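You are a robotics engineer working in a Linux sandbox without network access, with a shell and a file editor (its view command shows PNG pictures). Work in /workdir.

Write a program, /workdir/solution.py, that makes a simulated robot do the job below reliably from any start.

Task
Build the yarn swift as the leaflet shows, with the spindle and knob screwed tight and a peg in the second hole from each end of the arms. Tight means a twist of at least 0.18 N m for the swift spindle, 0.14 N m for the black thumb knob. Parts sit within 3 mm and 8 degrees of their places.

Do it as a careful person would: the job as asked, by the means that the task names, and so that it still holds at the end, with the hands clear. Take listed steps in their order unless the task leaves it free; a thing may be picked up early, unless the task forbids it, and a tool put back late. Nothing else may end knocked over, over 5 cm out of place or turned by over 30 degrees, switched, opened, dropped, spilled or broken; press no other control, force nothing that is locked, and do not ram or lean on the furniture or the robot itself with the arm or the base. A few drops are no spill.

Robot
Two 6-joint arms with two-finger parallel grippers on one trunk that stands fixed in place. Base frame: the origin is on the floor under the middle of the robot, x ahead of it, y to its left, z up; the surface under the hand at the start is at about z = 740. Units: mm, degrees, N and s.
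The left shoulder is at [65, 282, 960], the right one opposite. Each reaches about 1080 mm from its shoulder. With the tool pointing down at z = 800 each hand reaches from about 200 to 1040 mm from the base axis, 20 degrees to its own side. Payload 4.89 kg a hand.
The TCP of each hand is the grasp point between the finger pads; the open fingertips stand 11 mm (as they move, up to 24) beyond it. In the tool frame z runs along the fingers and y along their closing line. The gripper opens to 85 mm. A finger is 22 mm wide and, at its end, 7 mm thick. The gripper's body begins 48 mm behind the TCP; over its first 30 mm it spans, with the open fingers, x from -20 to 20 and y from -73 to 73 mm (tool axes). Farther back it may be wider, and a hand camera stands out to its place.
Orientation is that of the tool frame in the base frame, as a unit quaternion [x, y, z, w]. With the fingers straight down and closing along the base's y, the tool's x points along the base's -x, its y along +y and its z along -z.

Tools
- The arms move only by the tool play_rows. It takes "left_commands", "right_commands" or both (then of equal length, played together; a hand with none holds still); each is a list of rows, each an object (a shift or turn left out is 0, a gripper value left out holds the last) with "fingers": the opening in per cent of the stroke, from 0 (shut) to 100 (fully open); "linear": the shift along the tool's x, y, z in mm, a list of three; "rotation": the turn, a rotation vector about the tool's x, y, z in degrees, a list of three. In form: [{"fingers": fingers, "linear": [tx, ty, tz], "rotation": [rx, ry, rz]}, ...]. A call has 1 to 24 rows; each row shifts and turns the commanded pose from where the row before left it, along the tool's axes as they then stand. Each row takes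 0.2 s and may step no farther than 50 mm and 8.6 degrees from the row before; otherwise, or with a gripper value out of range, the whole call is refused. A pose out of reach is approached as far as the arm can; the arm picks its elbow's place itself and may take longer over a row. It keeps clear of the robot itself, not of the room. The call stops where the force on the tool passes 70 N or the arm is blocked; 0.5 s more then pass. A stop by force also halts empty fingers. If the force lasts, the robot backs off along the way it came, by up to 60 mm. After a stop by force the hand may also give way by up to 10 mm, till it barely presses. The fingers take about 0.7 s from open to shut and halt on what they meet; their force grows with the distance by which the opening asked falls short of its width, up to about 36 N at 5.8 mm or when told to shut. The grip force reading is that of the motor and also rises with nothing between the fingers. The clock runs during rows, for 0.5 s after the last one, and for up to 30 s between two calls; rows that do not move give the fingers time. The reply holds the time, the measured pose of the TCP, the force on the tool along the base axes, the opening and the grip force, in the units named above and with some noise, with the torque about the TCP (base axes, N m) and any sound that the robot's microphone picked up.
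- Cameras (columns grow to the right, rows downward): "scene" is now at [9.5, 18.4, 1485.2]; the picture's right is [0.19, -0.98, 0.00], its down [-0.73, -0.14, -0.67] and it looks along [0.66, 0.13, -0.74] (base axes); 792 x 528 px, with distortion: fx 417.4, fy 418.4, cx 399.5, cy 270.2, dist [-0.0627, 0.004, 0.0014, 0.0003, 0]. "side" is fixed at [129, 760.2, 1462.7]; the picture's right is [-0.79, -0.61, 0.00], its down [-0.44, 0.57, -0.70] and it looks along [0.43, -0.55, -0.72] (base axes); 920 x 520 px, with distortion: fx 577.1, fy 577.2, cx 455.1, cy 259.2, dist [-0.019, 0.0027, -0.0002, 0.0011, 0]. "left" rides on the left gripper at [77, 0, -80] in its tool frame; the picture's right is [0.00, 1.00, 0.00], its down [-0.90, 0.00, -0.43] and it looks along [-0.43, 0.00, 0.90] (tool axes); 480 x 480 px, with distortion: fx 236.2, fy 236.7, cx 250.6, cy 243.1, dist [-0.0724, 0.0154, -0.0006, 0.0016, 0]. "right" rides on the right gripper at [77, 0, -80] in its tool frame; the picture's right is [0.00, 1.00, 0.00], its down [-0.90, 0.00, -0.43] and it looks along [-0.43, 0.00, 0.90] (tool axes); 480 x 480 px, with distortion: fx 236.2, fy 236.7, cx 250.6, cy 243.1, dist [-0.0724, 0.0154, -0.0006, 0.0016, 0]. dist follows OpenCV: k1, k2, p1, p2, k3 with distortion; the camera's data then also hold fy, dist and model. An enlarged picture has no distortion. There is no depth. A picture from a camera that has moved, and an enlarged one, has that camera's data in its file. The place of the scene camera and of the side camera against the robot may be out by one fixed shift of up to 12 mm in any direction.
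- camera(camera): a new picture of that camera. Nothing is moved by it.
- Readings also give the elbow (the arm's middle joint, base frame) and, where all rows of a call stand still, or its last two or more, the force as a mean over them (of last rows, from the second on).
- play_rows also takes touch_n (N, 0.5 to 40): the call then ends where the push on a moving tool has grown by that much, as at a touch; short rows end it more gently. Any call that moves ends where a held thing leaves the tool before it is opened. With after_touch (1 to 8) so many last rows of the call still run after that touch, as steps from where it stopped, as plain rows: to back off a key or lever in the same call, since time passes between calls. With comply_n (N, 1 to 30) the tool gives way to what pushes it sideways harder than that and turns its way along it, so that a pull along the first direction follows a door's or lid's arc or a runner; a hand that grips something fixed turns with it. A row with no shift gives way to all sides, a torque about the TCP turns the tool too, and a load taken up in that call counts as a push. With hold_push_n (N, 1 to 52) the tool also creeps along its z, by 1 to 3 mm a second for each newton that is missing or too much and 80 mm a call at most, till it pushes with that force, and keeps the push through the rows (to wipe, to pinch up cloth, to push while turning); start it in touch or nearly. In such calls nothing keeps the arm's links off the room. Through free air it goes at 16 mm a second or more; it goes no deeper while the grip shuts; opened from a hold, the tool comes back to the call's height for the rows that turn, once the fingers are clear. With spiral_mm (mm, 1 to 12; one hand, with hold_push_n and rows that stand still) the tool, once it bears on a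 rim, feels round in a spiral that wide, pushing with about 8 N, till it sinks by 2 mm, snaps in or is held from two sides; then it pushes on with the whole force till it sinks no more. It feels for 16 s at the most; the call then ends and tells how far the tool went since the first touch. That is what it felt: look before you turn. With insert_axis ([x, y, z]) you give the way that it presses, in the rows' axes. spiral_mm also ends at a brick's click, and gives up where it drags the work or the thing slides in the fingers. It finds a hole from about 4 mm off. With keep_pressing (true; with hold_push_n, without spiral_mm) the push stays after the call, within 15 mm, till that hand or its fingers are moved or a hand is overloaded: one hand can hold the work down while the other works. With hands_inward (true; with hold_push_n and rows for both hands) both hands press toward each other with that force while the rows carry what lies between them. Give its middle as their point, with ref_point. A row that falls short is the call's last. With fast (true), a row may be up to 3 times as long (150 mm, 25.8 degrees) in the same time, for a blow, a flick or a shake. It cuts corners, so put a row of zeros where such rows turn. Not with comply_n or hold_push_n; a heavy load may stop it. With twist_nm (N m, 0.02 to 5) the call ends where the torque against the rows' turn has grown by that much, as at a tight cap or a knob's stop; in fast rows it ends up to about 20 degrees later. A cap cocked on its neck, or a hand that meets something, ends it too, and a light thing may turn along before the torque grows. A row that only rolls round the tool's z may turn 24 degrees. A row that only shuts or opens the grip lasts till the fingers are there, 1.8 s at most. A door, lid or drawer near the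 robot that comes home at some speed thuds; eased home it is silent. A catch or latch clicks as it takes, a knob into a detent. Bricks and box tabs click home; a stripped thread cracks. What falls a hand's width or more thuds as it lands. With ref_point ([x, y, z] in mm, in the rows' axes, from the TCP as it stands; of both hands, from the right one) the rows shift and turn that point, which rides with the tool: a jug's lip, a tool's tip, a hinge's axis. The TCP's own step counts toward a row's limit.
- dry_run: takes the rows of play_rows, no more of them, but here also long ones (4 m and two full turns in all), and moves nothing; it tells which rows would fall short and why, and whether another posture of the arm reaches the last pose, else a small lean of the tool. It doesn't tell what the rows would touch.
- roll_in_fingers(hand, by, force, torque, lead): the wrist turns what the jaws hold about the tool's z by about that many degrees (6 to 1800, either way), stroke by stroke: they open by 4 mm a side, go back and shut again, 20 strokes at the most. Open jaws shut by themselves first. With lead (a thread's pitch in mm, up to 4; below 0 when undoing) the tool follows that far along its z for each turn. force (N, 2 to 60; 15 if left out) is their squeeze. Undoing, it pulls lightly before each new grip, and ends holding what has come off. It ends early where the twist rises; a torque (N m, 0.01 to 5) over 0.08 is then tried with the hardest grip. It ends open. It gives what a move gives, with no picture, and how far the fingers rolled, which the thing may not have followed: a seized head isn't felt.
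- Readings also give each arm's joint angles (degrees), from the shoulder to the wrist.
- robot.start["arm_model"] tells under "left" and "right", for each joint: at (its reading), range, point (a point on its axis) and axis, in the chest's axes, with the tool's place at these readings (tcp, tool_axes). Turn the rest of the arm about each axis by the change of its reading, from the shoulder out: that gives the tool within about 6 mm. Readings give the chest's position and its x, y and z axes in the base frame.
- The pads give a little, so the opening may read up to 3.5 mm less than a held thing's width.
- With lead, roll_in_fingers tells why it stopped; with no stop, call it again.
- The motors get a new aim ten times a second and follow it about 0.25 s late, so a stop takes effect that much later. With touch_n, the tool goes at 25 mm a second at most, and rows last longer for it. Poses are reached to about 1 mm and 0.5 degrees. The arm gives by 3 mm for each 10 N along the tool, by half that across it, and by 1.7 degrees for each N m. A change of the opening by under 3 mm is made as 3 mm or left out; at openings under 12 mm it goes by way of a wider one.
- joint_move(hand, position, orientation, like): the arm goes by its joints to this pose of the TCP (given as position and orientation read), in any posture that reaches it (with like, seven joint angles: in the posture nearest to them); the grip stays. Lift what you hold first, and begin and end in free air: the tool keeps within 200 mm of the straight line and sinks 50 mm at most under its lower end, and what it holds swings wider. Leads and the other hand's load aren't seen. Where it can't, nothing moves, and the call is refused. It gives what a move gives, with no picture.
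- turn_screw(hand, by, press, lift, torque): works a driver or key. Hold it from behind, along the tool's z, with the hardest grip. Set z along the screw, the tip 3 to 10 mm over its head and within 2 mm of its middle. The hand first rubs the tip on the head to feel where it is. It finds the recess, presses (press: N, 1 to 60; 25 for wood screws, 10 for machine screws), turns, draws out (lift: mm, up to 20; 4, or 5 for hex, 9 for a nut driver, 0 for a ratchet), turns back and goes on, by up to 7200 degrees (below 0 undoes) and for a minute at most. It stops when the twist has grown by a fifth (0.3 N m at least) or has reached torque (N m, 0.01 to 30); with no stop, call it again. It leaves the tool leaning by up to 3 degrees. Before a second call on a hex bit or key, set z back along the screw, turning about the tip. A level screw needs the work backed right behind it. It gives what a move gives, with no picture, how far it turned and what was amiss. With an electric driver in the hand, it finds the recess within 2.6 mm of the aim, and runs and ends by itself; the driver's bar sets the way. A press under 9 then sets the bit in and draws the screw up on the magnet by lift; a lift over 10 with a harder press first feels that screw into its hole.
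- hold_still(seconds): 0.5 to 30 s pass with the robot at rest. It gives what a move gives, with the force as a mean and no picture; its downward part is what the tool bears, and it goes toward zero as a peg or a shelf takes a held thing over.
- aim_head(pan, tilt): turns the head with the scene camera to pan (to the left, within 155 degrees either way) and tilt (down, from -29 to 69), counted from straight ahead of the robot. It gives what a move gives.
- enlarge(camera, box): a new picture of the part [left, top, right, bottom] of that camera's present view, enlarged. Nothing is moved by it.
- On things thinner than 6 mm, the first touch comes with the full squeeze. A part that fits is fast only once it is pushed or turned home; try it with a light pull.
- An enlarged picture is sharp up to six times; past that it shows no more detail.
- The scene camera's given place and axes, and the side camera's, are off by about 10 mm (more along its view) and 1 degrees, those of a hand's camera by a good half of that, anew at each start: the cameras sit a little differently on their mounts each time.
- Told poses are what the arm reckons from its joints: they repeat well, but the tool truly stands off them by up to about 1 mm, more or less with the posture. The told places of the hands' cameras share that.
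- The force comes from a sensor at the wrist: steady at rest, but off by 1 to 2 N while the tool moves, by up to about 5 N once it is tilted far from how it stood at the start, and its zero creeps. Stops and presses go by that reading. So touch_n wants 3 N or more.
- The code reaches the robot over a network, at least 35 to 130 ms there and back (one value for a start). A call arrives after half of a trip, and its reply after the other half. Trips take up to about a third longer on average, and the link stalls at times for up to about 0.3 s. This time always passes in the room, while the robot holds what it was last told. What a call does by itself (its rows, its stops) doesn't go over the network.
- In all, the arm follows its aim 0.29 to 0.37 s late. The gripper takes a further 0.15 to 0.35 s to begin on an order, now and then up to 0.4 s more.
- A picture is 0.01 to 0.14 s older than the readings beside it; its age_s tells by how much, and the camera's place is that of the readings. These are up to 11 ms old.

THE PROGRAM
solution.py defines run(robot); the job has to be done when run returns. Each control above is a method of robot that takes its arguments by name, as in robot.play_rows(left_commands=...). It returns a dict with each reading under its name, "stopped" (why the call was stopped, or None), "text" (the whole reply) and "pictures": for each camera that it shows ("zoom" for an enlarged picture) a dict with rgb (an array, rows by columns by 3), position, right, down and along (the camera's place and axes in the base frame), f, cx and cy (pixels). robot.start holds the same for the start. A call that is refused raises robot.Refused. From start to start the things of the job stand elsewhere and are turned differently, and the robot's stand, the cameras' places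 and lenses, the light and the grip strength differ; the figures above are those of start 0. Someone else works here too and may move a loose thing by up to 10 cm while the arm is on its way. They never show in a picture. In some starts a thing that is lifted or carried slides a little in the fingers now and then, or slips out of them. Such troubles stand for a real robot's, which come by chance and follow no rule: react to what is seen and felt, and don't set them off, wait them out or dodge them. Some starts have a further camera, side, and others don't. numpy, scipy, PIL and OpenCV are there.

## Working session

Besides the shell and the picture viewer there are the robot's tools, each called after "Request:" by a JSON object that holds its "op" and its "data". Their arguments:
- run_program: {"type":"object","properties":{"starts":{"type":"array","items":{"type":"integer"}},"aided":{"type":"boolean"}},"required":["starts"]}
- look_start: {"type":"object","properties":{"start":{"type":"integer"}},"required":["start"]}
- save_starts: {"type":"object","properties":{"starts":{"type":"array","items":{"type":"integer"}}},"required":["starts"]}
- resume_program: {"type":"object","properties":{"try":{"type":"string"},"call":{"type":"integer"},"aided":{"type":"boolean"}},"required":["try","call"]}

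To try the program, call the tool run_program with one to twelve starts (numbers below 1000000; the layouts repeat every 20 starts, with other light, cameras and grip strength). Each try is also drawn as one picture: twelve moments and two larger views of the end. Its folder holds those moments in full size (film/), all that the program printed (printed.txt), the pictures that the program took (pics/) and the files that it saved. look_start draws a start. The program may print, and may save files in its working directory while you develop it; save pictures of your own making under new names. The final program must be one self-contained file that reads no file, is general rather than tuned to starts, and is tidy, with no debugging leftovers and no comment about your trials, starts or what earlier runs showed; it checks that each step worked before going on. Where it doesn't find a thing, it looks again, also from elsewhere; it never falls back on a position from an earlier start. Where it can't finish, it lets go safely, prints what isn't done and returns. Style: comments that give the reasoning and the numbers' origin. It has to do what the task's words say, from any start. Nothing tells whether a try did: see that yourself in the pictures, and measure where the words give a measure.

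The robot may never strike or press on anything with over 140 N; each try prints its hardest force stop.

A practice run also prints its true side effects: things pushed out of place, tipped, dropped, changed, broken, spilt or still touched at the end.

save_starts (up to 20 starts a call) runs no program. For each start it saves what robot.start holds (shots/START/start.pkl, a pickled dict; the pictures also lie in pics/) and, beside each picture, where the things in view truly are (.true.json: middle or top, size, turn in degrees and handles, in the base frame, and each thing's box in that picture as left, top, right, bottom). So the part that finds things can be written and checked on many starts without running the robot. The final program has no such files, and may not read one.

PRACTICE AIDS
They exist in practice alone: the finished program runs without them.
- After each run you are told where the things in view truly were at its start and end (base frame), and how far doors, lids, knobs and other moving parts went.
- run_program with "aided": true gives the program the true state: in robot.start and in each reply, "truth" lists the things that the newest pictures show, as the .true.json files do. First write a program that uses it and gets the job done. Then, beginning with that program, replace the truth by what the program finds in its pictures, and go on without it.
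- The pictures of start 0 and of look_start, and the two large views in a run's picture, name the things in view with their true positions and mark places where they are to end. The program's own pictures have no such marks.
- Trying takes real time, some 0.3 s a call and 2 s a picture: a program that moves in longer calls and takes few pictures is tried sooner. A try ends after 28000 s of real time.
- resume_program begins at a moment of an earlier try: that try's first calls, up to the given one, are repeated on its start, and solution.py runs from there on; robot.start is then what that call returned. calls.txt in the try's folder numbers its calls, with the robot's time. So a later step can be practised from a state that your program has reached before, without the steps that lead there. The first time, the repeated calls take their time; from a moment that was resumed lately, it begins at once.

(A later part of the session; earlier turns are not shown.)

```bash
cd /workdir && grep -n "mount" runs/017_*/log.txt; awk '$1>690 && $1<1035' runs/017_start3/log.txt | cut -c1-170 | grep -v "   spot" | grep -v "touch_n"
```

```text
runs/017_start11/log.txt:14:  38.5 c31   mount left [5.77, -5.3, -11.25, -0.09, -0.28, 0.69] [725.1 231.9 740. ] tilt 0.0 yaw -2.8
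runs/017_start11/log.txt:43: 113.0 c83   mount right [2.0, 0.14, -4.01, -0.53, -0.14, -0.01] [671.1 136.3 740. ] tilt 0.0 yaw -45.3
runs/017_start3/log.txt:14:  39.5 c31   mount left [4.76, 7.15, 4.64, 0.13, -0.03, 0.53] [565.4 173.1 746. ] tilt 0.0 yaw -31.9
runs/017_start3/log.txt:43: 109.7 c83   mount right [-5.25, -0.6, 5.3, -0.38, -0.31, -0.37] [514.4 182.  740. ] tilt 0.0 yaw -44.6
 695.9 c496   shut w 30.0 [ 432.2 -291.7  767.8]
 701.7 c499   fit#86 measure_grip thumb knob q 0.44 [493.5 220.3 870.4] tilt 0.2 yaw 119.9 d [-0.3  0.7 -1.4] | ERR [-0.5  0.3 -1.6] tilt 0
 701.7 c499   held [-0.7 -0.4 29.2] axis [0.1 0.2]
 701.7 c500   fit#87 check brass washer q 0.55 [515.6 180.  829. ] tilt 0.0 yaw 0.0 d [0.1 0.3 0. ] | ERR [ 0.6 -0.   0.5] tilt 0
 701.7 c501   fit#88 aim rod's tip q 0.50 [516.3 180.2 850. ] tilt 0.0 yaw 0.0 d [0.7 0.2 0. ] | ERR [0.3 0.2]
 704.8 c503        bring z 860.0 off [ 0.4 -0.1 -0. ]  [ 0.2  0.  -0.1]
 705.7 c504        bring z 857.0 off [-0.5 -0.3  0.2]  [0.  0.  0.1]
 706.6 c505        bring z 855.0 off [ 0.1  0.7 -0.1]  [ 0.2 -0.2  0.2]
 708.9 c506        bring z 845.5 off [ 0.2 -0.3 -0.4]  [-0.2 -1.3  0.6]
 716.5 c508        r {'twist_nm': 0.3}  p [516.3 180.7 873.8] yaw -119.6 F [-3.8  0.2  4.9] Tz 0.05 w 30.0
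 726.0 c517   fit#89 is_seated thumb knob q 0.59 [516.5 180.  845.1] tilt 0.0 yaw 0.0 d [ 0.9  0.1 -3.7] | ERR [ 0.5 -1.  -0.9] tilt 0
 741.9 c523        r {'twist_nm': 0.07}  p [516.6 180.3 873.2] yaw -120.1 F [-0.3  2.8  2.3] Tz 0.03 w 29.5
 753.9 c527        r {'twist_nm': 0.07}  p [516.2 179.7 871.8] yaw -120.5 F [ 0.5 -3.4  3.5] Tz 0.04 w 30.0
 763.4 c531        r {'twist_nm': 0.07} STOP p [516.9 180.9 870.4] yaw 58.8 F [0.8 0.6 0.7] Tz -0.02 w 30.0
 773.7 c535        r {'twist_nm': 0.07}  p [516.6 180.7 870.2] yaw -120.3 F [ 0.3 -0.1  3.1] Tz 0.04 w 30.0
 785.6 c539        r {'twist_nm': 0.07} STOP p [516.3 180.5 869.9] yaw -76.1 F [0.4 0.8 1. ] Tz -0.02 w 30.0
 797.4 c543        r {'twist_nm': 0.07}  p [516.4 180.1 868.3] yaw -120.4 F [ 0.  -0.4  3. ] Tz 0.05 w 30.0
 809.2 c547        r {'twist_nm': 0.07}  p [516.7 180.4 867.2] yaw -120.3 F [0.1 0.1 3.5] Tz 0.05 w 30.0
 820.8 c551        r {'twist_nm': 0.07} STOP p [516.6 180.4 866.9] yaw -120.1 F [0.5 0.  0.9] Tz -0.02 w 30.0
 827.1 c557   fit#90 check thumb knob q 0.57 [517.  179.6 839. ] tilt 0.0 yaw 0.0 d [ 0.5 -0.4  0. ] | ERR [-0.  -0.4  0. ] tilt 0
 837.7 c564        r {}  p [517.  178.9 867.3] yaw 89.8 F [0.2 0.  0.7] Tz 0.02 w 45.6
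 839.0 c565        r {}  p [517.  178.9 867.3] yaw 89.8 F [0.3 0.3 0.5] Tz 0.03 w 45.6
 840.4 c566        r {}  p [517.  178.9 867.3] yaw 89.8 F [0.1 0.3 0.4] Tz 0.03 w 45.6
 841.7 c567        r {}  p [517.  178.9 867.3] yaw 89.8 F [0.2 0.  0.7] Tz 0.02 w 45.6
 843.6 c568   shut w 29.5 [516.9 178.9 867.3]
 845.1 c569        r {}  p [516.9 178.9 867.3] yaw 89.8 F [-0.9 -0.8  4.4] Tz 0.04 w 29.5
 846.8 c570        r {}  p [516.8 178.9 867.3] yaw 84.0 F [-0.7 -0.8  4.5] Tz 0.15 w 29.5
 848.5 c571        r {}  p [516.7 178.9 867.3] yaw 81.2 F [-1.1 -1.   6.9] Tz 0.15 w 29.5
 850.2 c572        r {}  p [516.7 178.9 867.3] yaw 78.1 F [-1.  -0.4  4.6] Tz 0.19 w 29.5
 851.9 c573        r {}  p [516.7 178.9 867.3] yaw 75.2 F [-3.3 -1.9  5.2] Tz 0.18 w 29.5
 853.6 c574        r {}  p [516.6 178.9 867.3] yaw 72.3 F [-0.9 -1.   6.9] Tz 0.21 w 29.5
 855.3 c575        r {}  p [516.6 178.9 867.3] yaw 69.3 F [-0.9  2.4  4.6] Tz 0.22 w 29.5
 857.0 c576        r {}  p [516.7 179.  867.3] yaw 66.4 F [-3.5 -1.5  5.1] Tz 0.21 w 29.5
 858.8 c577        r {}  p [516.6 179.  867.2] yaw 63.5 F [-3.6  0.   7. ] Tz 0.26 w 29.5
 860.5 c578        r {}  p [516.9 178.9 867.2] yaw 60.5 F [-1.  -1.   4.9] Tz 0.29 w 29.5
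 862.2 c579        r {}  p [516.9 178.9 867.2] yaw 57.7 F [-0.5 -0.4  4.9] Tz 0.35 w 29.5
 863.9 c580        r {}  p [516.9 179.  867.2] yaw 54.4 F [-0.6 -0.3  4.8] Tz 0.39 w 29.5
 872.6 c589   fit#91 is_seated thumb knob q 0.55 [518.1 179.9 838.6] tilt 0.0 yaw 0.0 d [ 1.1  0.3 -3.4] | ERR [ 0.1 -0.1 -0.4] tilt 0
 872.6 c589 >>> the thumb knob is tight at 0.32 N m
 872.6 c589 >>> done: screw on the knob
 875.2 c592   fit#92 check dark arm q 0.13 [525.7 178.7 811. ] tilt 0.0 yaw 38.4 d [ 7.6 -1.2  0. ] | ERR [ 7.7 -1.3  0. ] tilt 0 dyaw 7.4
 877.0 c594   fit#93 check dark arm q 0.60 [518.  179.1 811. ] tilt 0.0 yaw 30.8 d [-0.1 -0.7  0. ] | ERR [-0.  -0.9  0. ] tilt 0 dyaw -0.2
 878.7 c596   fit#94 check pale arm q 0.14 [523.  180.6 811. ] tilt 0.0 yaw -49.1 d [5.  1.5 0. ] | ERR [6.  0.6 0. ] tilt 0 dyaw 9.9
 880.3 c598   fit#95 check pale arm q 0.64 [517.8 178.8 811. ] tilt 0.0 yaw -59.1 d [-0.2 -0.4  0. ] | ERR [ 0.8 -1.2  0. ] tilt 0 dyaw -0.1
 880.3 c599   fit#96 peg_is_in peg q 0.16 [622.  242.2 816.6] tilt 3.4 yaw -2.1 d [-5.6 -2.2  3.6] | ERR [-34.1 283.3  69.5] tilt 0
 884.7 c602   survey#97 right [ 560.8 -119.7 1069.9]
 888.6 c606   fit#98 inspect peg q 0.88 [653.  -40.9 747.1] tilt 0.0 yaw 0.0 d [0.2 0.4 0.1] | ERR [0.  0.1 0.1] tilt 0
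 888.6 c606   grasp peg [653.  -40.9 747. ] tilt 0.0 yaw 0.0 tool yaw -0 lean 1 open 33.5 clear 9.3
 891.9 c609   fit#99 pick peg q 0.92 [653.3 -40.9 747. ] tilt 0.0 yaw 0.0 d [0.3 0.  0. ] | ERR [0.3 0.1 0. ] tilt 0
 901.6 c615   shut w 15.6 [653.2 -40.8 817.2]
 905.8 c618   fit#100 measure_grip peg q 0.57 [626.4 243.2 853.5] tilt 1.0 yaw 49.7 d [-0.7 -0.7 -0.5] | ERR [ 0.9 -0.  -0.5] tilt 0
 905.8 c618   held [ 2.5 -0.3 70.6] axis [-2.2  0.2]
 905.8 c619   fit#101 aim peg hole q 0.72 [628.  244.8 829. ] tilt 0.0 yaw 0.0 d [0.3 0.4 0. ] | ERR [ 0.3 -1.2]
 905.8 c620   fit#102 watch peg hole q 0.76 [627.5 244.2 829.9] tilt 0.0 yaw 0.0 d [-0.5 -0.5  0.9] | ERR [-0.2 -1.7]
 905.8 c620   fit#103 watch peg q 0.73 [626.3 243.1 854.9] tilt 0.3 yaw 49.7 d [-0.1 -0.1  1.3] | ERR [ 0.1 -1.1  0.9] tilt 0
 905.8 c620   held [ 2.6 -0.3 69.3] axis [-0.9  0.2]
 908.5 c622        bring z 840.0 off [ 0.1 -0.  -0.7]  [0.1 0.  0.3]
 909.4 c623        bring z 837.0 off [0.  0.1 0.4]  [ 0.  -0.4  0.3]
 910.3 c624        bring z 834.0 off [-0.   0.   0.3]  [0.1 0.2 0.6]
 911.2 c625        bring z 832.0 off [0.2 0.1 0.3]  [0.3 0.  0.6]
 912.1 c626        bring z 830.5 off [ 0.2 -0.1 -0.4]  [ 0.3 -0.1  0.5]
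 913.9 c627        bring z 825.0 off [0.2 0.  0.1]  [ 0.2 -0.1  0.7]
 916.8 c630   fit#104 peg_is_in peg q 0.60 [627.8 243.4 814.7] tilt 0.4 yaw -0.2 d [ 0.2 -1.   1.7] | ERR [-0.5 -1.6  1.7] tilt 0
 916.8 c631   fit#105 peg_is_in peg q 0.08 [453.6 290.  810.7] tilt 1.4 yaw -0.9 d [ 1.5  1.4 -2.3] | ERR [-175.8   45.    -2.3] tilt 0
 922.1 c634   survey#106 right [ 558.7 -156.5 1069.9]
 925.8 c638   fit#107 inspect peg q 0.90 [ 658.7 -115.8  747.4] tilt 0.0 yaw 0.0 d [0.  0.1 0.4] | ERR [ 0.7 -0.8  0.4] tilt 0
 925.8 c638   grasp peg [ 658.7 -115.8  747. ] tilt 0.0 yaw 0.0 tool yaw -0 lean 0 open 33.5 clear 9.1
 929.1 c641   fit#108 pick peg q 0.93 [ 658.9 -115.6  747. ] tilt 0.0 yaw 0.0 d [0.3 0.2 0. ] | ERR [ 0.9 -0.6  0. ] tilt 0
 937.0 c645   shut w 15.6 [ 658.2 -115.5  817.8]
 944.7 c650   fit#109 measure_grip peg q 0.52 [452.3 288.8 851.9] tilt 1.6 yaw -0.0 d [-0.2  0.3 -1.6] | ERR [ 1.8 -0.2 -1.1] tilt 0
 944.7 c650   held [-0.8  0.6 72.4] axis [-1.5 -0.4]
 944.7 c651   fit#110 aim peg hole q 0.62 [452.1 290.  829. ] tilt 0.0 yaw 0.0 d [-0.   1.3  0. ] | ERR [1.  0.3]
 944.7 c652   fit#111 watch peg hole q 0.78 [451.3 290.1 828.7] tilt 0.0 yaw 0.0 d [-0.8  0.2 -0.3] | ERR [0.2 0.4]
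 944.7 c652   fit#112 watch peg q 0.74 [451.8 288.8 854.1] tilt 0.3 yaw 0.0 d [-0.5  0.   2.2] | ERR [-0.4 -0.2  0.1] tilt 0
 944.7 c652   held [-0.4  0.6 70.2] axis [ 0.4 -0.4]
 947.4 c654        bring z 840.0 off [-0.   0.3 -0.6]  [ 0.1 -0.1  0.3]
 948.2 c655        bring z 837.0 off [-0.1  0.2  0.6]  [0.4 0.  0.4]
 949.2 c656        bring z 834.0 off [ 0.3 -0.8 -0.7]  [0.1 0.  0.5]
 950.1 c657        bring z 832.0 off [-0.   0.3  0.2]  [-0.1  0.   0.4]
 951.0 c658        bring z 830.5 off [-0.   0.3 -0.1]  [0.1 0.  0.5]
 952.7 c659        bring z 825.0 off [-0.2  0.  -0.1]  [ 0.5 -0.2  0.7]
 955.5 c662   fit#113 peg_is_in peg q 0.72 [451.  288.5 813.2] tilt 0.3 yaw -0.2 d [-1.1 -0.1  0.2] | ERR [-1.3 -1.5  0.2] tilt 0
 955.5 c663   fit#114 peg_is_in peg q 0.28 [579.2  61.9 824.4] tilt 3.6 yaw -2.2 d [-4.3 -7.  11.4] | ERR [ -52.1 -183.1   11.3] tilt 0
 960.9 c666   survey#115 right [ 560.7 -194.4 1069.7]
 964.4 c670   fit#116 inspect peg q 0.89 [ 664.6 -190.4  747.1] tilt 0.0 yaw 0.0 d [0.3 0.5 0.1] | ERR [ 0.6 -0.4  0.1] tilt 0
 964.4 c670   grasp peg [ 664.6 -190.4  747. ] tilt 0.0 yaw 0.0 tool yaw -0 lean 0 open 33.5 clear 39.0
 967.6 c673   fit#117 pick peg q 0.93 [ 664.6 -190.3  747. ] tilt 0.0 yaw 0.0 d [0.  0.1 0. ] | ERR [ 0.6 -0.3  0. ] tilt 0
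 977.3 c679   shut w 15.6 [ 664.8 -190.1  816.6]
 982.8 c683   fit#118 measure_grip peg q 0.50 [582.8  69.8 854.5] tilt 0.4 yaw -0.0 d [-0.7 -0.1  0.1] | ERR [ 0.1 -0.3  0.5] tilt 0
 982.8 c683   held [ 1.1 -0.1 69.5] axis [-0.7  0. ]
 982.8 c684   fit#119 aim peg hole q 0.82 [583.1  69.8 829. ] tilt 0.0 yaw 0.0 d [-0.3  0.9  0. ] | ERR [ 0.2 -0.5]
 982.8 c685   fit#120 watch peg hole q 0.63 [581.5  69.3 829.8] tilt 0.0 yaw 0.0 d [-1.6 -0.5  0.8] | ERR [-1.5 -1. ]
 982.8 c685   fit#121 watch peg q 0.72 [583.1  69.8 854.6] tilt 0.4 yaw -0.0 d [ 0.3 -0.   0.2] | ERR [-0.3 -0.3 -0.4] tilt 0
 982.8 c685   held [ 0.8 -0.1 69.4] axis [0.1 0. ]
 985.4 c687        bring z 840.0 off [ 0.9 -0.1  0.2]  [0.2 0.  0.7]
 986.3 c688        bring z 837.0 off [ 0.  -0.1  0.4]  [0.3 0.3 0.5]
 987.2 c689        bring z 834.0 off [ 0.  -0.4 -1.1]  [ 0.3 -0.1  0.4]
 988.1 c690        bring z 832.0 off [-0.4  0.8  0.8]  [ 0.2 -0.3  0.6]
 989.0 c691        bring z 830.5 off [-0.2 -0.3 -0.1]  [-0.4  0.1  0.3]
 990.8 c692        bring z 825.0 off [-0.1 -0.4  0.4]  [0.  0.2 0.3]
 993.6 c695   fit#122 peg_is_in peg q 0.80 [581.5  68.2 814.2] tilt 0.2 yaw -0.1 d [-1.9 -0.7  1.2] | ERR [-1.7 -1.8  1.2] tilt 0
 993.6 c696   fit#123 peg_is_in peg q 0.12 [406.7 114.4 811. ] tilt 2.0 yaw 1.2 d [-1.2  1.3 -2. ] | ERR [-174.5   44.4   -2.1] tilt 0
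 998.1 c699   survey#124 right [ 478.6 -196.9 1069.7]
1002.0 c703   fit#125 inspect peg q 0.90 [ 584.9 -196.7  747.2] tilt 0.0 yaw 0.0 d [0.  0.2 0.2] | ERR [ 0.9 -0.7  0.2] tilt 0
1002.0 c703   grasp peg [ 584.9 -196.7  747. ] tilt 0.0 yaw 0.0 tool yaw -0 lean 0 open 33.5 clear 54.1
1005.1 c706   fit#126 pick peg q 0.92 [ 584.8 -196.7  747. ] tilt 0.0 yaw 0.0 d [-0.1 -0.   0. ] | ERR [ 0.8 -0.7  0. ] tilt 0
1014.6 c712   shut w 15.6 [ 584.6 -197.4  817.5]
1019.5 c715   fit#127 measure_grip peg q 0.51 [407.7 113.4 852.5] tilt 2.1 yaw -0.0 d [-0.3 -0.  -1.7] | ERR [ 2.4 -0.4 -1.5] tilt 1
1019.5 c715   held [-0.3  0.9 72.2] axis [-1.5 -1.2]
1019.5 c716   fit#128 aim peg hole q 0.61 [407.6 114.3 829. ] tilt 0.0 yaw 0.0 d [-0.2  1.2  0. ] | ERR [-0.6  0.2]
1019.5 c717   fit#129 watch peg hole q 0.36 [409.1 113.6 830.1] tilt 0.0 yaw 0.0 d [ 1.5 -0.7  1.1] | ERR [ 0.8 -0.4]
1019.5 c717   held [-0.3  0.9 72.2] axis [-1.5 -1.2]
1022.1 c719        bring z 840.0 off [ 0.1 -0.  -0.2]  [0.4 0.  0.9]
1023.0 c720        bring z 837.0 off [ 0.1 -0.4 -0.5]  [0.1 0.2 1. ]
1023.9 c721        bring z 834.0 off [ 0.1 -0.   0.7]  [0.5 0.5 0.8]
1024.8 c722        bring z 832.0 off [ 0.6 -0.1 -0.5]  [0.2 0.1 0.6]
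1025.7 c723        bring z 830.5 off [-0.   0.9 -0.1]  [0.3 0.  0.5]
1027.5 c724        bring z 825.0 off [-0.1 -0.   0.2]  [0.3 0.3 0.6]
1030.5 c726   TEXT ['heard: thud']
1030.5 c727   fit#130 peg_is_in peg q 0.10 [408.9 114.4 811. ] tilt 0.8 yaw 0.5 d [ 1.1  1.2 -2. ] | ERR [-61.4 -69.6  72. ] tilt 16
1030.5 c727 >>> the peg is not in its place
1033.7 c730   survey#131 right [ 405.2  114.  1069.8]
```

```bash
cd /workdir && awk '$1>1030 && $1<1300' runs/017_start3/log.txt | cut -c1-170 | grep -v "touch_n" | grep -v "spot.*\[\]" | head -90; cat dev/fv.py; ls runs/017_start3 runs/017_start3/film; sed -n 720,730p runs/017_start3/calls.txt | cut -c1-300
```

```text
1030.5 c726   TEXT ['heard: thud']
1030.5 c727   fit#130 peg_is_in peg q 0.10 [408.9 114.4 811. ] tilt 0.8 yaw 0.5 d [ 1.1  1.2 -2. ] | ERR [-61.4 -69.6  72. ] tilt 16
1030.5 c727 >>> the peg is not in its place
1033.7 c730     spot peg 800 ['0.56@523,298', '0.27@544,321', '0.21@506,280']
1033.7 c730   survey#131 right [ 405.2  114.  1069.8]
1033.7 c730     spot peg lying ['0.65@552,326', '0.58@555,330', '0.48@387,248', '0.42@395,228', '0.38@381,267']
1038.6 c734   fit#132 inspect peg q 0.11 [526.9 296.9 741.8] tilt 0.0 yaw 0.0 d [ 4.  -0.8 -5.2] | ERR [-26.1 -31.1  45.8] tilt 89
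1041.8 c738   fit#133 inspect peg q 0.77 [518.4 287.6 746.8] tilt 88.3 yaw 49.2 d [ 1.4  1.  -7.9] | ERR [-0.  -0.3 -0.6] tilt 89
1041.8 c738   fit#134 inspect peg q 0.39 [585.9 369.2 748.4] tilt 90.4 yaw -128.2 d [-0.8  2.9 -6.2] | ERR [ 0.1 -0.4 -0.9] tilt 89
1041.8 c738   fit#135 inspect peg q 0.77 [518.4 287.6 746.8] tilt 88.3 yaw 49.2 d [ 1.4  1.  -7.9] | ERR [-0.  -0.3 -0.6] tilt 89
1041.8 c738   fit#136 inspect peg q 0.39 [585.9 369.2 748.5] tilt 90.4 yaw -128.2 d [-0.8  2.9 -6.2] | ERR [ 0.1 -0.4 -0.9] tilt 89
1047.5 c741     spot peg 800 ['0.33@654,136', '0.15@670,158']
1047.5 c741   survey#137 right [ 487.4 -151.6 1069.3]
1047.5 c741   clear place [ 486. -150.  746.]
1047.5 c741   grasp peg [518.4 287.6 746.8] tilt 88.3 yaw 49.2 tool yaw 49 lean 0 open 31.5 clear 12.7
1055.0 c745   fit#138 pick peg q 0.78 [518.6 287.6 746.8] tilt 88.3 yaw 49.1 d [0.2 0.  0. ] | ERR [ 0.3 -0.4 -0.6] tilt 89
1061.8 c750   shut w 15.1 [557.6 332.9 766.7]
1084.2 c761     spot peg 800 ['0.29@654,137']
1084.2 c761   survey#139 right [ 485.5 -151.6 1070.4]
1084.2 c761     spot peg lying ['0.50@486,-151', '0.41@486,-166', '0.35@486,-131', '0.29@557,81', '0.25@686,173']
1089.5 c765   fit#140 inspect peg q 0.40 [ 491.6 -203.   742.4] tilt 83.5 yaw 94.1 d [  3.9   0.8 -13.5] | ERR [ 0.8 -0.5 -5.6] tilt 89
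1089.5 c765   fit#141 inspect peg q 0.73 [486.8 -97.8 752.5] tilt 88.5 yaw -89.9 d [ 2.3  0.1 -3.3] | ERR [-0.1 -0.7 -0.1] tilt 89
1089.5 c765   fit#142 inspect peg q 0.40 [ 491.5 -203.   742.6] tilt 83.6 yaw 94.1 d [  3.9   0.8 -13.3] | ERR [ 0.7 -0.5 -5.5] tilt 89
1089.5 c765   fit#143 inspect peg q 0.74 [486.8 -97.7 752.5] tilt 88.5 yaw -89.9 d [ 2.3  0.1 -3.4] | ERR [-0.1 -0.7 -0.1] tilt 89
1089.5 c765   grasp peg [486.8 -97.7 752.5] tilt 88.5 yaw -89.9 tool yaw -90 lean 52 open 31.5 clear 26.1
1099.3 c769   fit#144 pick peg q 0.80 [486.8 -97.7 752.5] tilt 88.5 yaw -89.9 d [0. 0. 0.] | ERR [-0.1 -0.7 -0.1] tilt 89
1105.9 c773   shut w 14.4 [ 487.2 -175.7  770.3]
1114.8 c777   fit#145 measure_grip peg q 0.50 [406.9 112.8 853.3] tilt 0.4 yaw 0.2 d [-0.4 -0.3 -0.1] | ERR [ 0.3 -0.2  0.3] tilt 0
1114.8 c777   held [34.3 -0.5 72.3] axis [-34.6  -0. ]
1114.8 c778   fit#146 aim peg hole q 0.17 [406.1 109.4 829. ] tilt 0.0 yaw 0.0 d [-1.8 -3.7  0. ] | ERR [-15.3  14.4]
1118.4 c781   fit#147 check dark arm q 0.30 [513.4 182.9 811. ] tilt 0.0 yaw 38.8 d [-4.3  4.1  0. ] | ERR [-4.6  3.9  0. ] tilt 0 dyaw -2.2
1120.3 c783   fit#148 check dark arm q 0.62 [518.1 178.6 811. ] tilt 0.0 yaw 41.6 d [ 0.4 -0.2  0. ] | ERR [ 0.1 -0.4  0. ] tilt 0 dyaw 0.6
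1123.1 c785   fit#149 measure_grip peg q 0.46 [421.3  94.1 854.7] tilt 1.3 yaw 0.3 d [-1.6 -0.   0.2] | ERR [ 0.5 -0.8  0.7] tilt 0
1123.1 c785   held [35.4 -0.5 71.2] axis [-35.9   0.2]
1123.1 c786   fit#150 aim peg hole q 0.82 [421.5  94.3 829. ] tilt 0.0 yaw 0.0 d [-0.9  0.7  0. ] | ERR [ 0.1 -0.7]
1123.1 c787   fit#151 watch peg hole q 0.60 [419.8  94.7 828.3] tilt 0.0 yaw 0.0 d [-1.7  0.4 -0.7] | ERR [-1.6 -0.3]
1123.1 c787   fit#152 watch peg q 0.74 [422.2  94.1 854.6] tilt 0.7 yaw 0.3 d [ 0.9  0.  -0.1] | ERR [-0.4 -0.8  0.6] tilt 0
1123.1 c787   held [34.7 -0.5 71.8] axis [-34.3   0.2]
1125.8 c789        bring z 840.0 off [0.4 0.3 0.2]  [1.2 0.  1.6]
1126.7 c790        bring z 837.0 off [-0.5  0.   0.1]  [1.2 0.3 1.6]
1127.6 c791        bring z 834.0 off [0.4 0.3 0.1]  [1.3 0.2 1.6]
1128.5 c792        bring z 832.0 off [ 0.5 -0.7 -0.1]  [1.2 0.5 1.5]
1129.4 c793        bring z 830.5 off [-0.6  0.  -0.3]  [1.2 0.8 1.3]
1131.1 c794        bring z 825.0 off [0.2 0.5 0.4]  [0.9 0.3 1.3]
1133.9 c797   fit#153 peg_is_in peg q 0.87 [420.1  93.7 812.8] tilt 0.4 yaw -0.2 d [-2.3  0.1 -0.2] | ERR [-2.2 -0.2 -0.2] tilt 0
1136.0 c799   fit#154 check pale arm q 0.23 [521.1 182.  811. ] tilt 0.0 yaw -51.1 d [3.  3.4 0. ] | ERR [3.1 3.  0. ] tilt 0 dyaw -3.1
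1137.6 c801   fit#155 check pale arm q 0.58 [517.7 178.1 811. ] tilt 0.0 yaw -48.3 d [-0.4 -0.5  0. ] | ERR [-0.3 -0.9  0. ] tilt 0 dyaw -0.3
1139.3 c803   fit#156 check dark arm q 0.56 [517.6 178.6 811. ] tilt 0.0 yaw 41.5 d [-0.1  0.5  0. ] | ERR [-0.4 -0.4  0. ] tilt 0 dyaw 0.5
1143.5 c805   fit#157 peg_is_in peg q 0.13 [614.2 256.7 823.8] tilt 0.6 yaw -0.4 d [ 0.7 -6.7 10.8] | ERR [141.6  71.7  84.8] tilt 17
1143.5 c806   fit#158 peg_is_in peg q 0.17 [433.2 273.3 814.3] tilt 2.0 yaw 1.3 d [ 0.8 -0.8  1.3] | ERR [-36.9  88.3  75.2] tilt 17
1143.5 c807   fit#159 peg_is_in peg q 0.43 [599.6  76.6 823.6] tilt 4.3 yaw -2.6 d [-3.2 -6.5 10.6] | ERR [-3.4  3.7  3.4] tilt 13
1143.5 c808   fit#160 peg_is_in peg q 0.88 [420.2  93.9 812.8] tilt 0.4 yaw -0.2 d [-1.6  0.1 -0.2] | ERR [-2.2 -0.1 -0.2] tilt 0
1143.5 c809   fit#161 peg_is_in peg q 0.13 [614.1 256.3 824.5] tilt 0.4 yaw -0.3 d [ 0.6 -7.1 11.5] | ERR [141.7  71.3  85.5] tilt 17
1151.1 c812     spot peg 800 ['0.52@391,253', '0.48@408,204', '0.25@458,182', '0.25@554,92', '0.17@648,28']
1151.1 c812   survey#162 right [ 515.8  178.4 1072.2]
1151.1 c812     spot peg lying ['0.47@390,249', '0.42@396,230', '0.31@382,268', '0.26@549,88', '0.25@486,279']
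1156.2 c816   fit#163 inspect peg q 0.03 [381.  252.9 747.6] tilt 0.0 yaw 0.0 d [-9.7  0.2  0.6] | ERR [-8.   1.9 51.6] tilt 89
1159.3 c820   fit#164 inspect peg q 0.08 [402.9 210.  748.3] tilt 0.0 yaw 0.0 d [-5.6  6.3  1.3] | ERR [ 13.9 -41.   52.3] tilt 89
1163.4 c825   fit#165 inspect peg q 0.39 [405.  199.7 748. ] tilt 89.0 yaw 107.6 d [-0.7  0.9 -5.9] | ERR [ 0.  -0.7 -0.1] tilt 89
1163.4 c825   fit#166 inspect peg q 0.79 [371.2 300.2 747.1] tilt 88.5 yaw -70.4 d [-2.4  0.4 -6.8] | ERR [-0.  -0.7 -0.5] tilt 89
1163.4 c825   fit#167 inspect peg q 0.39 [405.1 199.7 747.8] tilt 88.8 yaw 107.6 d [-0.7  0.9 -6. ] | ERR [ 0.1 -0.8 -0.1] tilt 89
1163.4 c825   fit#168 inspect peg q 0.79 [371.2 300.2 747.1] tilt 88.5 yaw -70.4 d [-2.4  0.4 -6.7] | ERR [-0.  -0.7 -0.5] tilt 89
1168.8 c828     spot peg 800 ['0.32@654,136', '0.20@671,160']
1168.8 c828   survey#169 right [ 488.3 -150.1 1070.1]
1168.8 c828   clear place [ 486. -150.  746.]
1168.8 c828   grasp peg [371.2 300.2 747.1] tilt 88.5 yaw -70.4 tool yaw -70 lean 0 open 31.5 clear -18.2
1176.0 c832   fit#170 pick peg q 0.75 [370.3 300.5 747.1] tilt 88.5 yaw -70.4 d [-1.   0.3  0. ] | ERR [-0.9 -0.4 -0.5] tilt 89
1180.7 c836   TEXT ['heard: thud']
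1183.9 c838   shut w 0.0 [389.9 244.  765.8]
1186.1 c840 >>> the fingers missed the peg; starting this step again
1194.1 c845     spot peg 800 ['0.45@394,166', '0.15@536,10']
1194.1 c845   survey#171 right [ 517.7  178.1 1069.4]
1194.1 c845     spot peg lying ['0.34@338,215', '0.34@536,100', '0.29@347,190', '0.29@337,214', '0.27@347,190']
1199.6 c850   fit#172 inspect peg q 0.10 [396.  167.1 748.9] tilt 0.0 yaw 0.0 d [2.3 1.3 1.9] | ERR [ -1.    0.1 -64.1] tilt 0
1203.6 c855   fit#173 inspect peg q 0.67 [358.8 154.2 747.8] tilt 89.0 yaw 110.4 d [  5.1 -10.6  -6.5] | ERR [ 0.3 -0.2 -0.3] tilt 89
1203.6 c855   fit#174 inspect peg q 0.34 [324.2 254.1 748.3] tilt 89.8 yaw -72.3 d [  2.8 -11.6  -6. ] | ERR [ 0.3 -0.4 -0.5] tilt 89
1203.6 c855   fit#175 inspect peg q 0.67 [358.8 154.2 747.8] tilt 89.0 yaw 110.4 d [  5.  -10.6  -6.5] | ERR [ 0.3 -0.1 -0.3] tilt 89
1203.6 c855   fit#176 inspect peg q 0.34 [324.2 254.1 748.5] tilt 89.9 yaw -72.3 d [  2.8 -11.7  -5.9] | ERR [ 0.3 -0.4 -0.5] tilt 89
1210.5 c859   survey#177 right [ 486.9 -151.  1068.8]
1210.5 c859   clear place [ 486. -150.  746.]
1210.5 c859   grasp peg [358.8 154.2 747.8] tilt 89.0 yaw 110.4 tool yaw -70 lean 0 open 31.5 clear 8.9
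1217.2 c863   fit#178 pick peg q 0.82 [358.4 154.7 747.8] tilt 89.0 yaw 110.3 d [-0.4  0.5  0. ] | ERR [ 0.   0.4 -0.3] tilt 89
1225.1 c869   shut w 15.1 [337.7 210.6 766.6]
1244.3 c879   survey#179 right [ 486.4 -149.3 1070. ]
1244.3 c879     spot peg lying ['0.65@651,8', '0.56@644,7', '0.48@485,-160', '0.42@486,-170', '0.41@671,11']
1249.0 c883   fit#180 inspect peg q 0.73 [603.    7.3 746.8] tilt 88.6 yaw 4.4 d [ 4.6  3.  -8.3] | ERR [-0.2 -0.6  0.1] tilt 89
1249.0 c883   fit#181 inspect peg q 0.41 [707.9  15.7 742.4] tilt 83.7 yaw -175.2 d [  3.9   3.6 -12.8] | ERR [-0.6 -0.7  0.2] tilt 89
1249.0 c883   fit#182 inspect peg q 0.73 [603.    7.3 746.8] tilt 88.7 yaw 4.4 d [ 4.6  3.  -8.3] | ERR [-0.2 -0.6  0.1] tilt 89
1249.0 c883   fit#183 inspect peg q 0.41 [707.9  15.8 742.4] tilt 83.7 yaw -175.2 d [  3.9   3.6 -12.8] | ERR [-0.6 -0.6  0.2] tilt 89
1249.0 c883   grasp peg [603.    7.3 746.8] tilt 88.7 yaw 4.4 tool yaw 4 lean 15 open 31.5 clear 14.4
from vt import *
import re
np.set_printoptions(precision=1,suppress=True,linewidth=160)
def fits(run):
    out={}; import glob
    for fn in sorted(glob.glob(f'/workdir/runs/{run}/fits*.pkl')):
        f=open(fn,'rb')
        while True:
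            try: d=pickle.load(f)
            except Exception: break
            out[d['n']]=d
    for l in open(f'/workdir/runs/{run}/log.txt'):
        m=re.search(r'fit#(\d+).*ERR \[(.*?)\] tilt (\d+)',l)
        if m and int(m[1]) in out: out[int(m[1])]['err']=np.array([float(x) for x in m[2].split()]); out[int(m[1])]['ttilt']=int(m[3])
    return out
def views(d):
    V=[View(dict(raw,rgb=cv2.imdecode(png,1)),mount) for raw,mount,call,png in d['views']]
    for v,c in zip(V,d.get('cams',[])): v.camera=Pose(*c)
    return V
def part_of(d): return eval(d['part'])
def centre(d): return Pose(*d['pose']).points(Z*part_of(d).height/2)-d['err']
def show(run,ns,cols=3,w=480,f='/tmp/a.png',crop=None):
    F=fits(run); grid(f,[draw(part_of(F[n]),v,Pose(*F[n]['pose']),crop) if 'pose' in F[n] else v.rgb.astype(np.uint8) for n in ns for v in views(F[n])],cols,w)
runs/017_start3:
calls.txt
film
film.png
fits00.pkl
fits01.pkl
log.txt
pics
printed.txt
solution.py

runs/017_start3/film:
00_0s.png
01_57s.png
02_103s.png
03_166s.png
04_271s.png
05_418s.png
06_642s.png
07_797s.png
08_983s.png
09_1217s.png
10_1498s.png
11_1827s.png
720 1023.0 s play_rows
721 1023.9 s play_rows
722 1024.8 s play_rows
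723 1025.7 s play_rows
724 1027.5 s play_rows
725 1029.0 s play_rows
726 1030.5 s play_rows
727 1030.5 s enlarge
728 1032.4 s play_rows
729 1033.7 s play_rows
730 1033.8 s camera
```

```bash
cd /workdir && awk '$1>960 && $1<1180' runs/017_start11/log.txt | cut -c1-170 | grep -v "touch_n" | grep -v "   spot" | head -120
```

```text
 963.3 c600   fit#80 is_seated thumb knob q 0.61 [674.2 139.4 839.3] tilt 0.0 yaw 0.0 d [ 0.1  0.1 -2.7] | ERR [ 0.2 -0.6  0.3] tilt 0
 963.3 c600 >>> the thumb knob is tight at 0.25 N m
 963.3 c600 >>> done: screw on the knob
 965.9 c603   fit#81 check dark arm q 0.61 [674.2 139.8 811. ] tilt 0.0 yaw 39.7 d [-0.1  0.4  0. ] | ERR [ 0.2 -0.2  0. ] tilt 0 dyaw -0.3
 967.2 c605   fit#82 check pale arm q 0.62 [674.3 139.3 811. ] tilt 0.0 yaw -50.5 d [ 0.1 -0.5  0. ] | ERR [ 0.3 -0.7  0. ] tilt 0 dyaw -0.5
 967.2 c606   fit#83 peg_is_in peg q 0.25 [775.7 211.7 828.4] tilt 0.2 yaw -0.1 d [ 3.  -9.4 15.4] | ERR [-73.5 274.7  81.4] tilt 0
 972.3 c609   survey#84 right [ 741.8 -137.6 1070.2]
 977.1 c613   fit#85 inspect peg q 0.89 [849.1 -63.8 747.4] tilt 0.0 yaw 0.0 d [0.5 0.1 0.4] | ERR [ 0.1 -0.8  0.4] tilt 0
 977.1 c613   grasp peg [849.1 -63.8 747. ] tilt 0.0 yaw 0.0 tool yaw -0 lean 26 open 33.5 clear 13.1
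 981.8 c616   fit#86 pick peg q 0.93 [849.6 -64.  747. ] tilt 0.0 yaw 0.0 d [ 0.5 -0.2  0. ] | ERR [ 0.6 -1.   0. ] tilt 0
 992.1 c622   shut w 15.2 [838.4 -63.8 819.6]
 998.9 c626   fit#87 measure_grip peg q 0.58 [772.8 219.5 855.1] tilt 1.0 yaw 41.8 d [-0.9 -1.3 -0.1] | ERR [ 0.5 -0.   0. ] tilt 0
 998.9 c626   held [22.6 -0.4 69.7] axis [-25.6  -0.1]
 998.9 c627   fit#88 aim peg hole q 0.84 [772.5 221.4 829. ] tilt 0.0 yaw 0.0 d [-0.2  0.3  0. ] | ERR [ 0.4 -0.9]
 998.9 c628   fit#89 watch peg hole q 0.61 [771.  222.3 827.6] tilt 0.0 yaw 0.0 d [-1.5  0.8 -1.4] | ERR [-1. -0.]
 998.9 c628   fit#90 watch peg q 0.75 [772.9 219.6 855.4] tilt 0.5 yaw 41.8 d [0.1 0.1 0.4] | ERR [ 0.3 -0.2  0.4] tilt 0
 998.9 c628   held [22.3 -0.4 69.4] axis [-25.2  -0.1]
1001.7 c630        bring z 840.0 off [-0.1 -0.9  0. ]  [-0.3  1.8  0.7]
1002.7 c631        bring z 837.0 off [0.8 0.4 0. ]  [-0.7  1.6  0.5]
1003.7 c632        bring z 834.0 off [-0.3  0.2 -0.3]  [-0.3  1.9  0.3]
1004.7 c633        bring z 832.0 off [-0.3  0.1 -0.4]  [-0.4  1.9  0.4]
1005.7 c634        bring z 830.5 off [-0.3 -1.  -0.1]  [-0.5  1.8  0.2]
1007.4 c635        bring z 825.0 off [0.9 0.1 0.5]  [-0.6  1.3  0.7]
1010.4 c638   fit#91 peg_is_in peg q 0.78 [770.8 221.8 811.9] tilt 0.3 yaw 0.2 d [-1.9  0.7 -1.1] | ERR [-0.9 -1.2 -1.1] tilt 0
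1010.4 c639   fit#92 peg_is_in peg q 0.14 [591.7 238.6 812.1] tilt 0.6 yaw -0.4 d [-1.1  0.6 -0.9] | ERR [-180.9   15.6   -0.9] tilt 0
1015.5 c642   survey#93 right [ 734.  -176.2 1070.3]
1019.3 c646   fit#94 inspect peg q 0.90 [ 839.6 -138.2  747.7] tilt 0.0 yaw 0.0 d [0.5 0.3 0.7] | ERR [ 0.6 -0.2  0.7] tilt 0
1019.3 c646   grasp peg [ 839.6 -138.2  747. ] tilt 0.0 yaw 0.0 tool yaw -0 lean 0 open 33.5 clear 9.1
1023.4 c649   fit#95 pick peg q 0.93 [ 839.8 -138.5  747. ] tilt 0.0 yaw 0.0 d [ 0.2 -0.4  0. ] | ERR [ 0.8 -0.5  0. ] tilt 0
1032.4 c653   shut w 15.5 [ 840.4 -138.6  817. ]
1040.4 c658   fit#96 measure_grip peg q 0.56 [591.9 237.8 854.2] tilt 1.0 yaw 0.6 d [-0.7  0.2 -0. ] | ERR [ 0.3 -0.9  0.2] tilt 1
1040.4 c658   held [ 1.3  0.4 70. ] axis [-0.5 -0.8]
1040.4 c659   fit#97 aim peg hole q 0.82 [593.1 238.5 829. ] tilt 0.0 yaw 0.0 d [0.3 0.5 0. ] | ERR [1.4 0.4]
1040.4 c660   fit#98 watch peg hole q 0.71 [591.2 238.7 828.7] tilt 0.0 yaw 0.0 d [-1.9  0.2 -0.3] | ERR [-0.5  0.6]
1040.4 c660   fit#99 watch peg q 0.65 [592.  237.8 853.9] tilt 0.8 yaw 0.6 d [ 0.1  0.  -0.3] | ERR [ 0.2  0.  -0.1] tilt 1
1040.4 c660   held [ 1.2  0.4 70.3] axis [-0.2 -0.8]
1043.3 c662        bring z 840.0 off [ 0.   0.  -0.1]  [ 0.1 -0.5  1.4]
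1044.2 c663        bring z 837.0 off [ 0.1  0.  -0.2]  [ 0.2 -0.5  1.2]
1045.2 c664        bring z 834.0 off [ 0.2 -0.1  0.5]  [ 0.6 -0.6  1. ]
1046.2 c665        bring z 832.0 off [-1.  -0.2 -0.3]  [ 0.7 -0.3  1.1]
1047.2 c666        bring z 830.5 off [-0.2 -0.2  0.5]  [ 0.3 -0.4  1. ]
1049.0 c667        bring z 825.0 off [ 0.2  0.9 -0.3]  [ 0.8 -0.5  1.6]
1051.9 c670   fit#100 peg_is_in peg q 0.70 [590.5 238.2 812.6] tilt 0.4 yaw 0.3 d [-2.3  0.2 -0.4] | ERR [-2.1 -0.8 -0.4] tilt 0
1051.9 c671   fit#101 peg_is_in peg q 0.20 [762.   43.  809.1] tilt 4.3 yaw 2.6 d [ 6.2  2.4 -3.9] | ERR [  -6.1 -179.    -4.1] tilt 0
1057.2 c674   survey#102 right [ 722.9 -208.6 1069.6]
1060.7 c678   fit#103 inspect peg q 0.89 [ 751.  -202.7  747.3] tilt 0.0 yaw 0.0 d [0.5 0.6 0.3] | ERR [ 0.  -0.7  0.3] tilt 0
1060.7 c678   grasp peg [ 751.  -202.7  747. ] tilt 0.0 yaw 0.0 tool yaw -0 lean 0 open 33.5 clear 40.1
1063.9 c681   fit#104 pick peg q 0.91 [ 751.4 -203.   747. ] tilt 0.0 yaw 0.0 d [ 0.3 -0.3  0. ] | ERR [ 0.4 -1.   0. ] tilt 0
1072.1 c685   shut w 15.5 [ 751.8 -203.3  817.2]
1077.7 c689   fit#105 measure_grip peg q 0.61 [754.6  40.9 854.6] tilt 1.1 yaw 0.0 d [-1.1  0.3  1. ] | ERR [ 0.1 -1.   0.6] tilt 1
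1077.7 c689   held [ 1.8  0.3 69.2] axis [-0.6 -0.8]
1077.7 c690   fit#106 aim peg hole q 0.79 [756.1  41.  829. ] tilt 0.0 yaw 0.0 d [0.3 0.4 0. ] | ERR [-0.2 -1. ]
1077.7 c691   fit#107 watch peg hole q 0.47 [754.4  41.4 828.3] tilt 0.0 yaw 0.0 d [-1.6  0.4 -0.7] | ERR [-1.8 -0.5]
1077.7 c691   fit#108 watch peg q 0.68 [755.2  40.9 853.9] tilt 1.1 yaw 0.0 d [ 0.5  0.  -0.7] | ERR [ 0.6 -1.  -0.1] tilt 1
1077.7 c691   held [ 1.3  0.3 69.9] axis [-0.6 -0.8]
1080.6 c693        bring z 840.0 off [-0.2  0.3 -0.5]  [ 0.4 -0.2  1.1]
1081.6 c694        bring z 837.0 off [0.  0.  0.7]  [ 0.5 -0.4  1. ]
1082.6 c695        bring z 834.0 off [ 0.1  0.  -0.5]  [ 0.3 -0.1  0.7]
1083.6 c696        bring z 832.0 off [0.1 0.  0.1]  [ 0.5 -0.2  0.6]
1084.6 c697        bring z 830.5 off [ 0.  -0.2 -0. ]  [ 0.2 -0.2  0.9]
1086.4 c698        bring z 825.0 off [ 0.2  0.  -0.1]  [ 0.1 -0.4  1.1]
1089.3 c700   TEXT ['heard: thud']
1089.3 c701   fit#109 peg_is_in peg q 0.30 [762.1  42.9 809.2] tilt 4.1 yaw 2.5 d [ 6.3  2.3 -3.8] | ERR [-12.1 -25.1 -10. ] tilt 3
1089.3 c701 >>> the peg is not in its place
1093.0 c704   survey#110 right [ 744.    33.1 1070.2]
1098.1 c708   fit#111 inspect peg q 0.89 [ 830.4 -213.   747.4] tilt 0.0 yaw 0.0 d [0.9 0.1 0.4] | ERR [ 0.4 -1.   0.4] tilt 0
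1098.1 c708   grasp peg [ 830.4 -213.   747. ] tilt 0.0 yaw 0.0 tool yaw -0 lean 0 open 33.5 clear 39.0
1101.3 c711   fit#112 pick peg q 0.93 [ 830.7 -213.3  747. ] tilt 0.0 yaw 0.0 d [ 0.3 -0.3  0. ] | ERR [ 0.7 -1.3  0. ] tilt 0
1109.8 c715   shut w 15.5 [ 831.1 -212.8  816.6]
1115.3 c719   fit#113 measure_grip peg q 0.56 [754.3  40.3 853.7] tilt 0.4 yaw -0.0 d [-1.1  0.3  0.7] | ERR [ 0.6 -0.4  0.7] tilt 0
1115.3 c719   held [ 1.4 -0.3 68.9] axis [-0.4  0.2]
1115.3 c720   fit#114 aim peg hole q 0.10 [758.2  39.4 829. ] tilt 0.0 yaw 0.0 d [ 2.4 -1.2  0. ] | ERR [-18.2 -30.9]
1117.4 c722   fit#115 check pale arm q 0.11 [675.9 138.6 811. ] tilt 0.0 yaw -53.9 d [ 1.6 -0.7  0. ] | ERR [ 6.9 -1.4  0. ] tilt 0 dyaw -20.9
1119.3 c724   fit#116 check pale arm q 0.51 [668.7 139.2 811. ] tilt 0.0 yaw -32.9 d [-5.5 -0.1  0. ] | ERR [-0.3 -0.8  0. ] tilt 0 dyaw 0.1
1121.9 c726   fit#117 measure_grip peg q 0.46 [773.5  70.2 853.9] tilt 2.3 yaw 0.0 d [-2.2  0.2 -0.1] | ERR [ 0.5 -1.1  0.8] tilt 2
1121.9 c726   held [ 3.6 -0.  68.9] axis [-2.7 -0.2]
1121.9 c727   fit#118 aim peg hole q 0.24 [772.  67. 829.] tilt 0.0 yaw 0.0 d [-4.2 -2.7  0. ] | ERR [-10. -12.]
1124.0 c729   fit#119 check pale arm q 0.43 [667.3 140.1 811. ] tilt 0.0 yaw -28.0 d [-1.5  0.9  0. ] | ERR [ 0.3 -0.9  0. ] tilt 1 dyaw -0.0
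1125.7 c731   fit#120 measure_grip peg q 0.61 [780.2  79.6 868.6] tilt 0.5 yaw 0.0 d [-0.3 -0.1 -0.4] | ERR [-0.4 -1.3  0.6] tilt 0
1125.7 c731   held [ 3.9 -0.1 69.3] axis [-3.  -0.3]
1125.7 c732   fit#121 aim peg hole q 0.14 [781.2  83.1 829. ] tilt 0.0 yaw 0.0 d [0.9 3.1 0. ] | ERR [ -5.9 -21.6]
1127.9 c734   fit#122 check pale arm q 0.49 [663.4 138.7 811. ] tilt 0.0 yaw -21.6 d [-3.9 -1.4  0. ] | ERR [ 0.4 -0.3  0. ] tilt 0 dyaw 88.4
1129.6 c736   fit#123 measure_grip peg q 0.56 [780.9  90.2 869. ] tilt 0.2 yaw 0.0 d [-0.1 -0.2 -0.1] | ERR [-0.2 -0.7 -0. ] tilt 1
1129.6 c736   held [ 3.9 -0.3 69.3] axis [-3.  -0.2]
1129.6 c737   fit#124 aim peg hole q 0.58 [782.5  92.2 829. ] tilt 0.0 yaw 0.0 d [0.  0.6 0. ] | ERR [-0.  -0.9]
1129.6 c738   fit#125 watch peg hole q 0.49 [781.1  92.9 827.8] tilt 0.0 yaw 0.0 d [-1.3  0.7 -1.2] | ERR [-1.4 -0.2]
1129.6 c738   fit#126 watch peg q 0.24 [780.4  90.2 868.9] tilt 5.3 yaw -0.0 d [-0.5 -0.  -0. ] | ERR [ 4.3 -0.7 -0.3] tilt 1
1129.6 c738   held [ 3.9 -0.3 69.3] axis [-3.  -0.2]
1132.3 c740        bring z 840.0 off [ 0.1 -0.3 -0.3]  [0.3 0.  1.1]
1133.3 c741        bring z 837.0 off [ 0.3 -0.  -0.1]  [0.2 0.2 0.9]
1134.3 c742        bring z 834.0 off [0.3 0.1 0.6]  [0.4 0.  0.9]
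1135.3 c743        bring z 832.0 off [-0.7 -0.1 -0.2]  [0.4 0.  1. ]
1136.2 c744        bring z 830.5 off [ 0.5 -0.1  0.1]  [ 0.1 -0.5  1. ]
1138.0 c745        bring z 825.0 off [-0.8 -0.3 -0.1]  [ 1.  -0.6  1.3]
1141.2 c748   fit#127 peg_is_in peg q 0.30 [783.1  88.3 818.4] tilt 2.2 yaw -1.4 d [ 0.7 -3.3  5.4] | ERR [-0.9 -4.7  5.3] tilt 0
1141.2 c748 >>> the peg is not in its place
1144.7 c751   survey#128 right [ 742.7   32.9 1070.4]
1149.8 c755   fit#129 inspect peg q 0.74 [ 615.5 -135.6  753.4] tilt 88.7 yaw 7.1 d [ 0.5  1.  -1.5] | ERR [ 0.1  0.  -0.4] tilt 89
1149.8 c755   fit#130 inspect peg q 0.42 [ 720.3 -122.6  748.8] tilt 83.6 yaw -173.0 d [ 0.3 -1.3 -6.1] | ERR [-0.  -0.  -0.3] tilt 89
1149.8 c755   fit#131 inspect peg q 0.74 [ 615.5 -135.6  753.4] tilt 88.7 yaw 7.1 d [ 0.5  1.  -1.5] | ERR [ 0.1  0.  -0.4] tilt 89
1149.8 c755   fit#132 inspect peg q 0.42 [ 720.3 -122.6  748.8] tilt 83.6 yaw -173.0 d [ 0.4 -1.3 -6.1] | ERR [ 0.  -0.  -0.3] tilt 89
1153.8 c758   survey#133 right [ 632.3 -192.  1070. ]
1153.8 c758   clear place [ 610. -302.  740.]
1153.8 c758   grasp peg [ 615.5 -135.6  753.4] tilt 88.7 yaw 7.1 tool yaw 7 lean 15 open 31.5 clear 7.7
1159.6 c762   fit#134 pick peg q 0.81 [ 615.8 -135.9  753.4] tilt 88.7 yaw 7.1 d [ 0.3 -0.3  0. ] | ERR [ 0.3 -0.3 -0.4] tilt 89
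1165.7 c766   shut w 13.9 [ 703.3 -124.2  773.2]
1172.3 c769   STOPPED stopped in row 12 (right hand): the held thing left the tool; the commanded pose is now the measured one
1172.3 c769   TEXT ['heard: thud']
1172.3 c769 >>> the peg slipped out of the fingers; starting this step again
```

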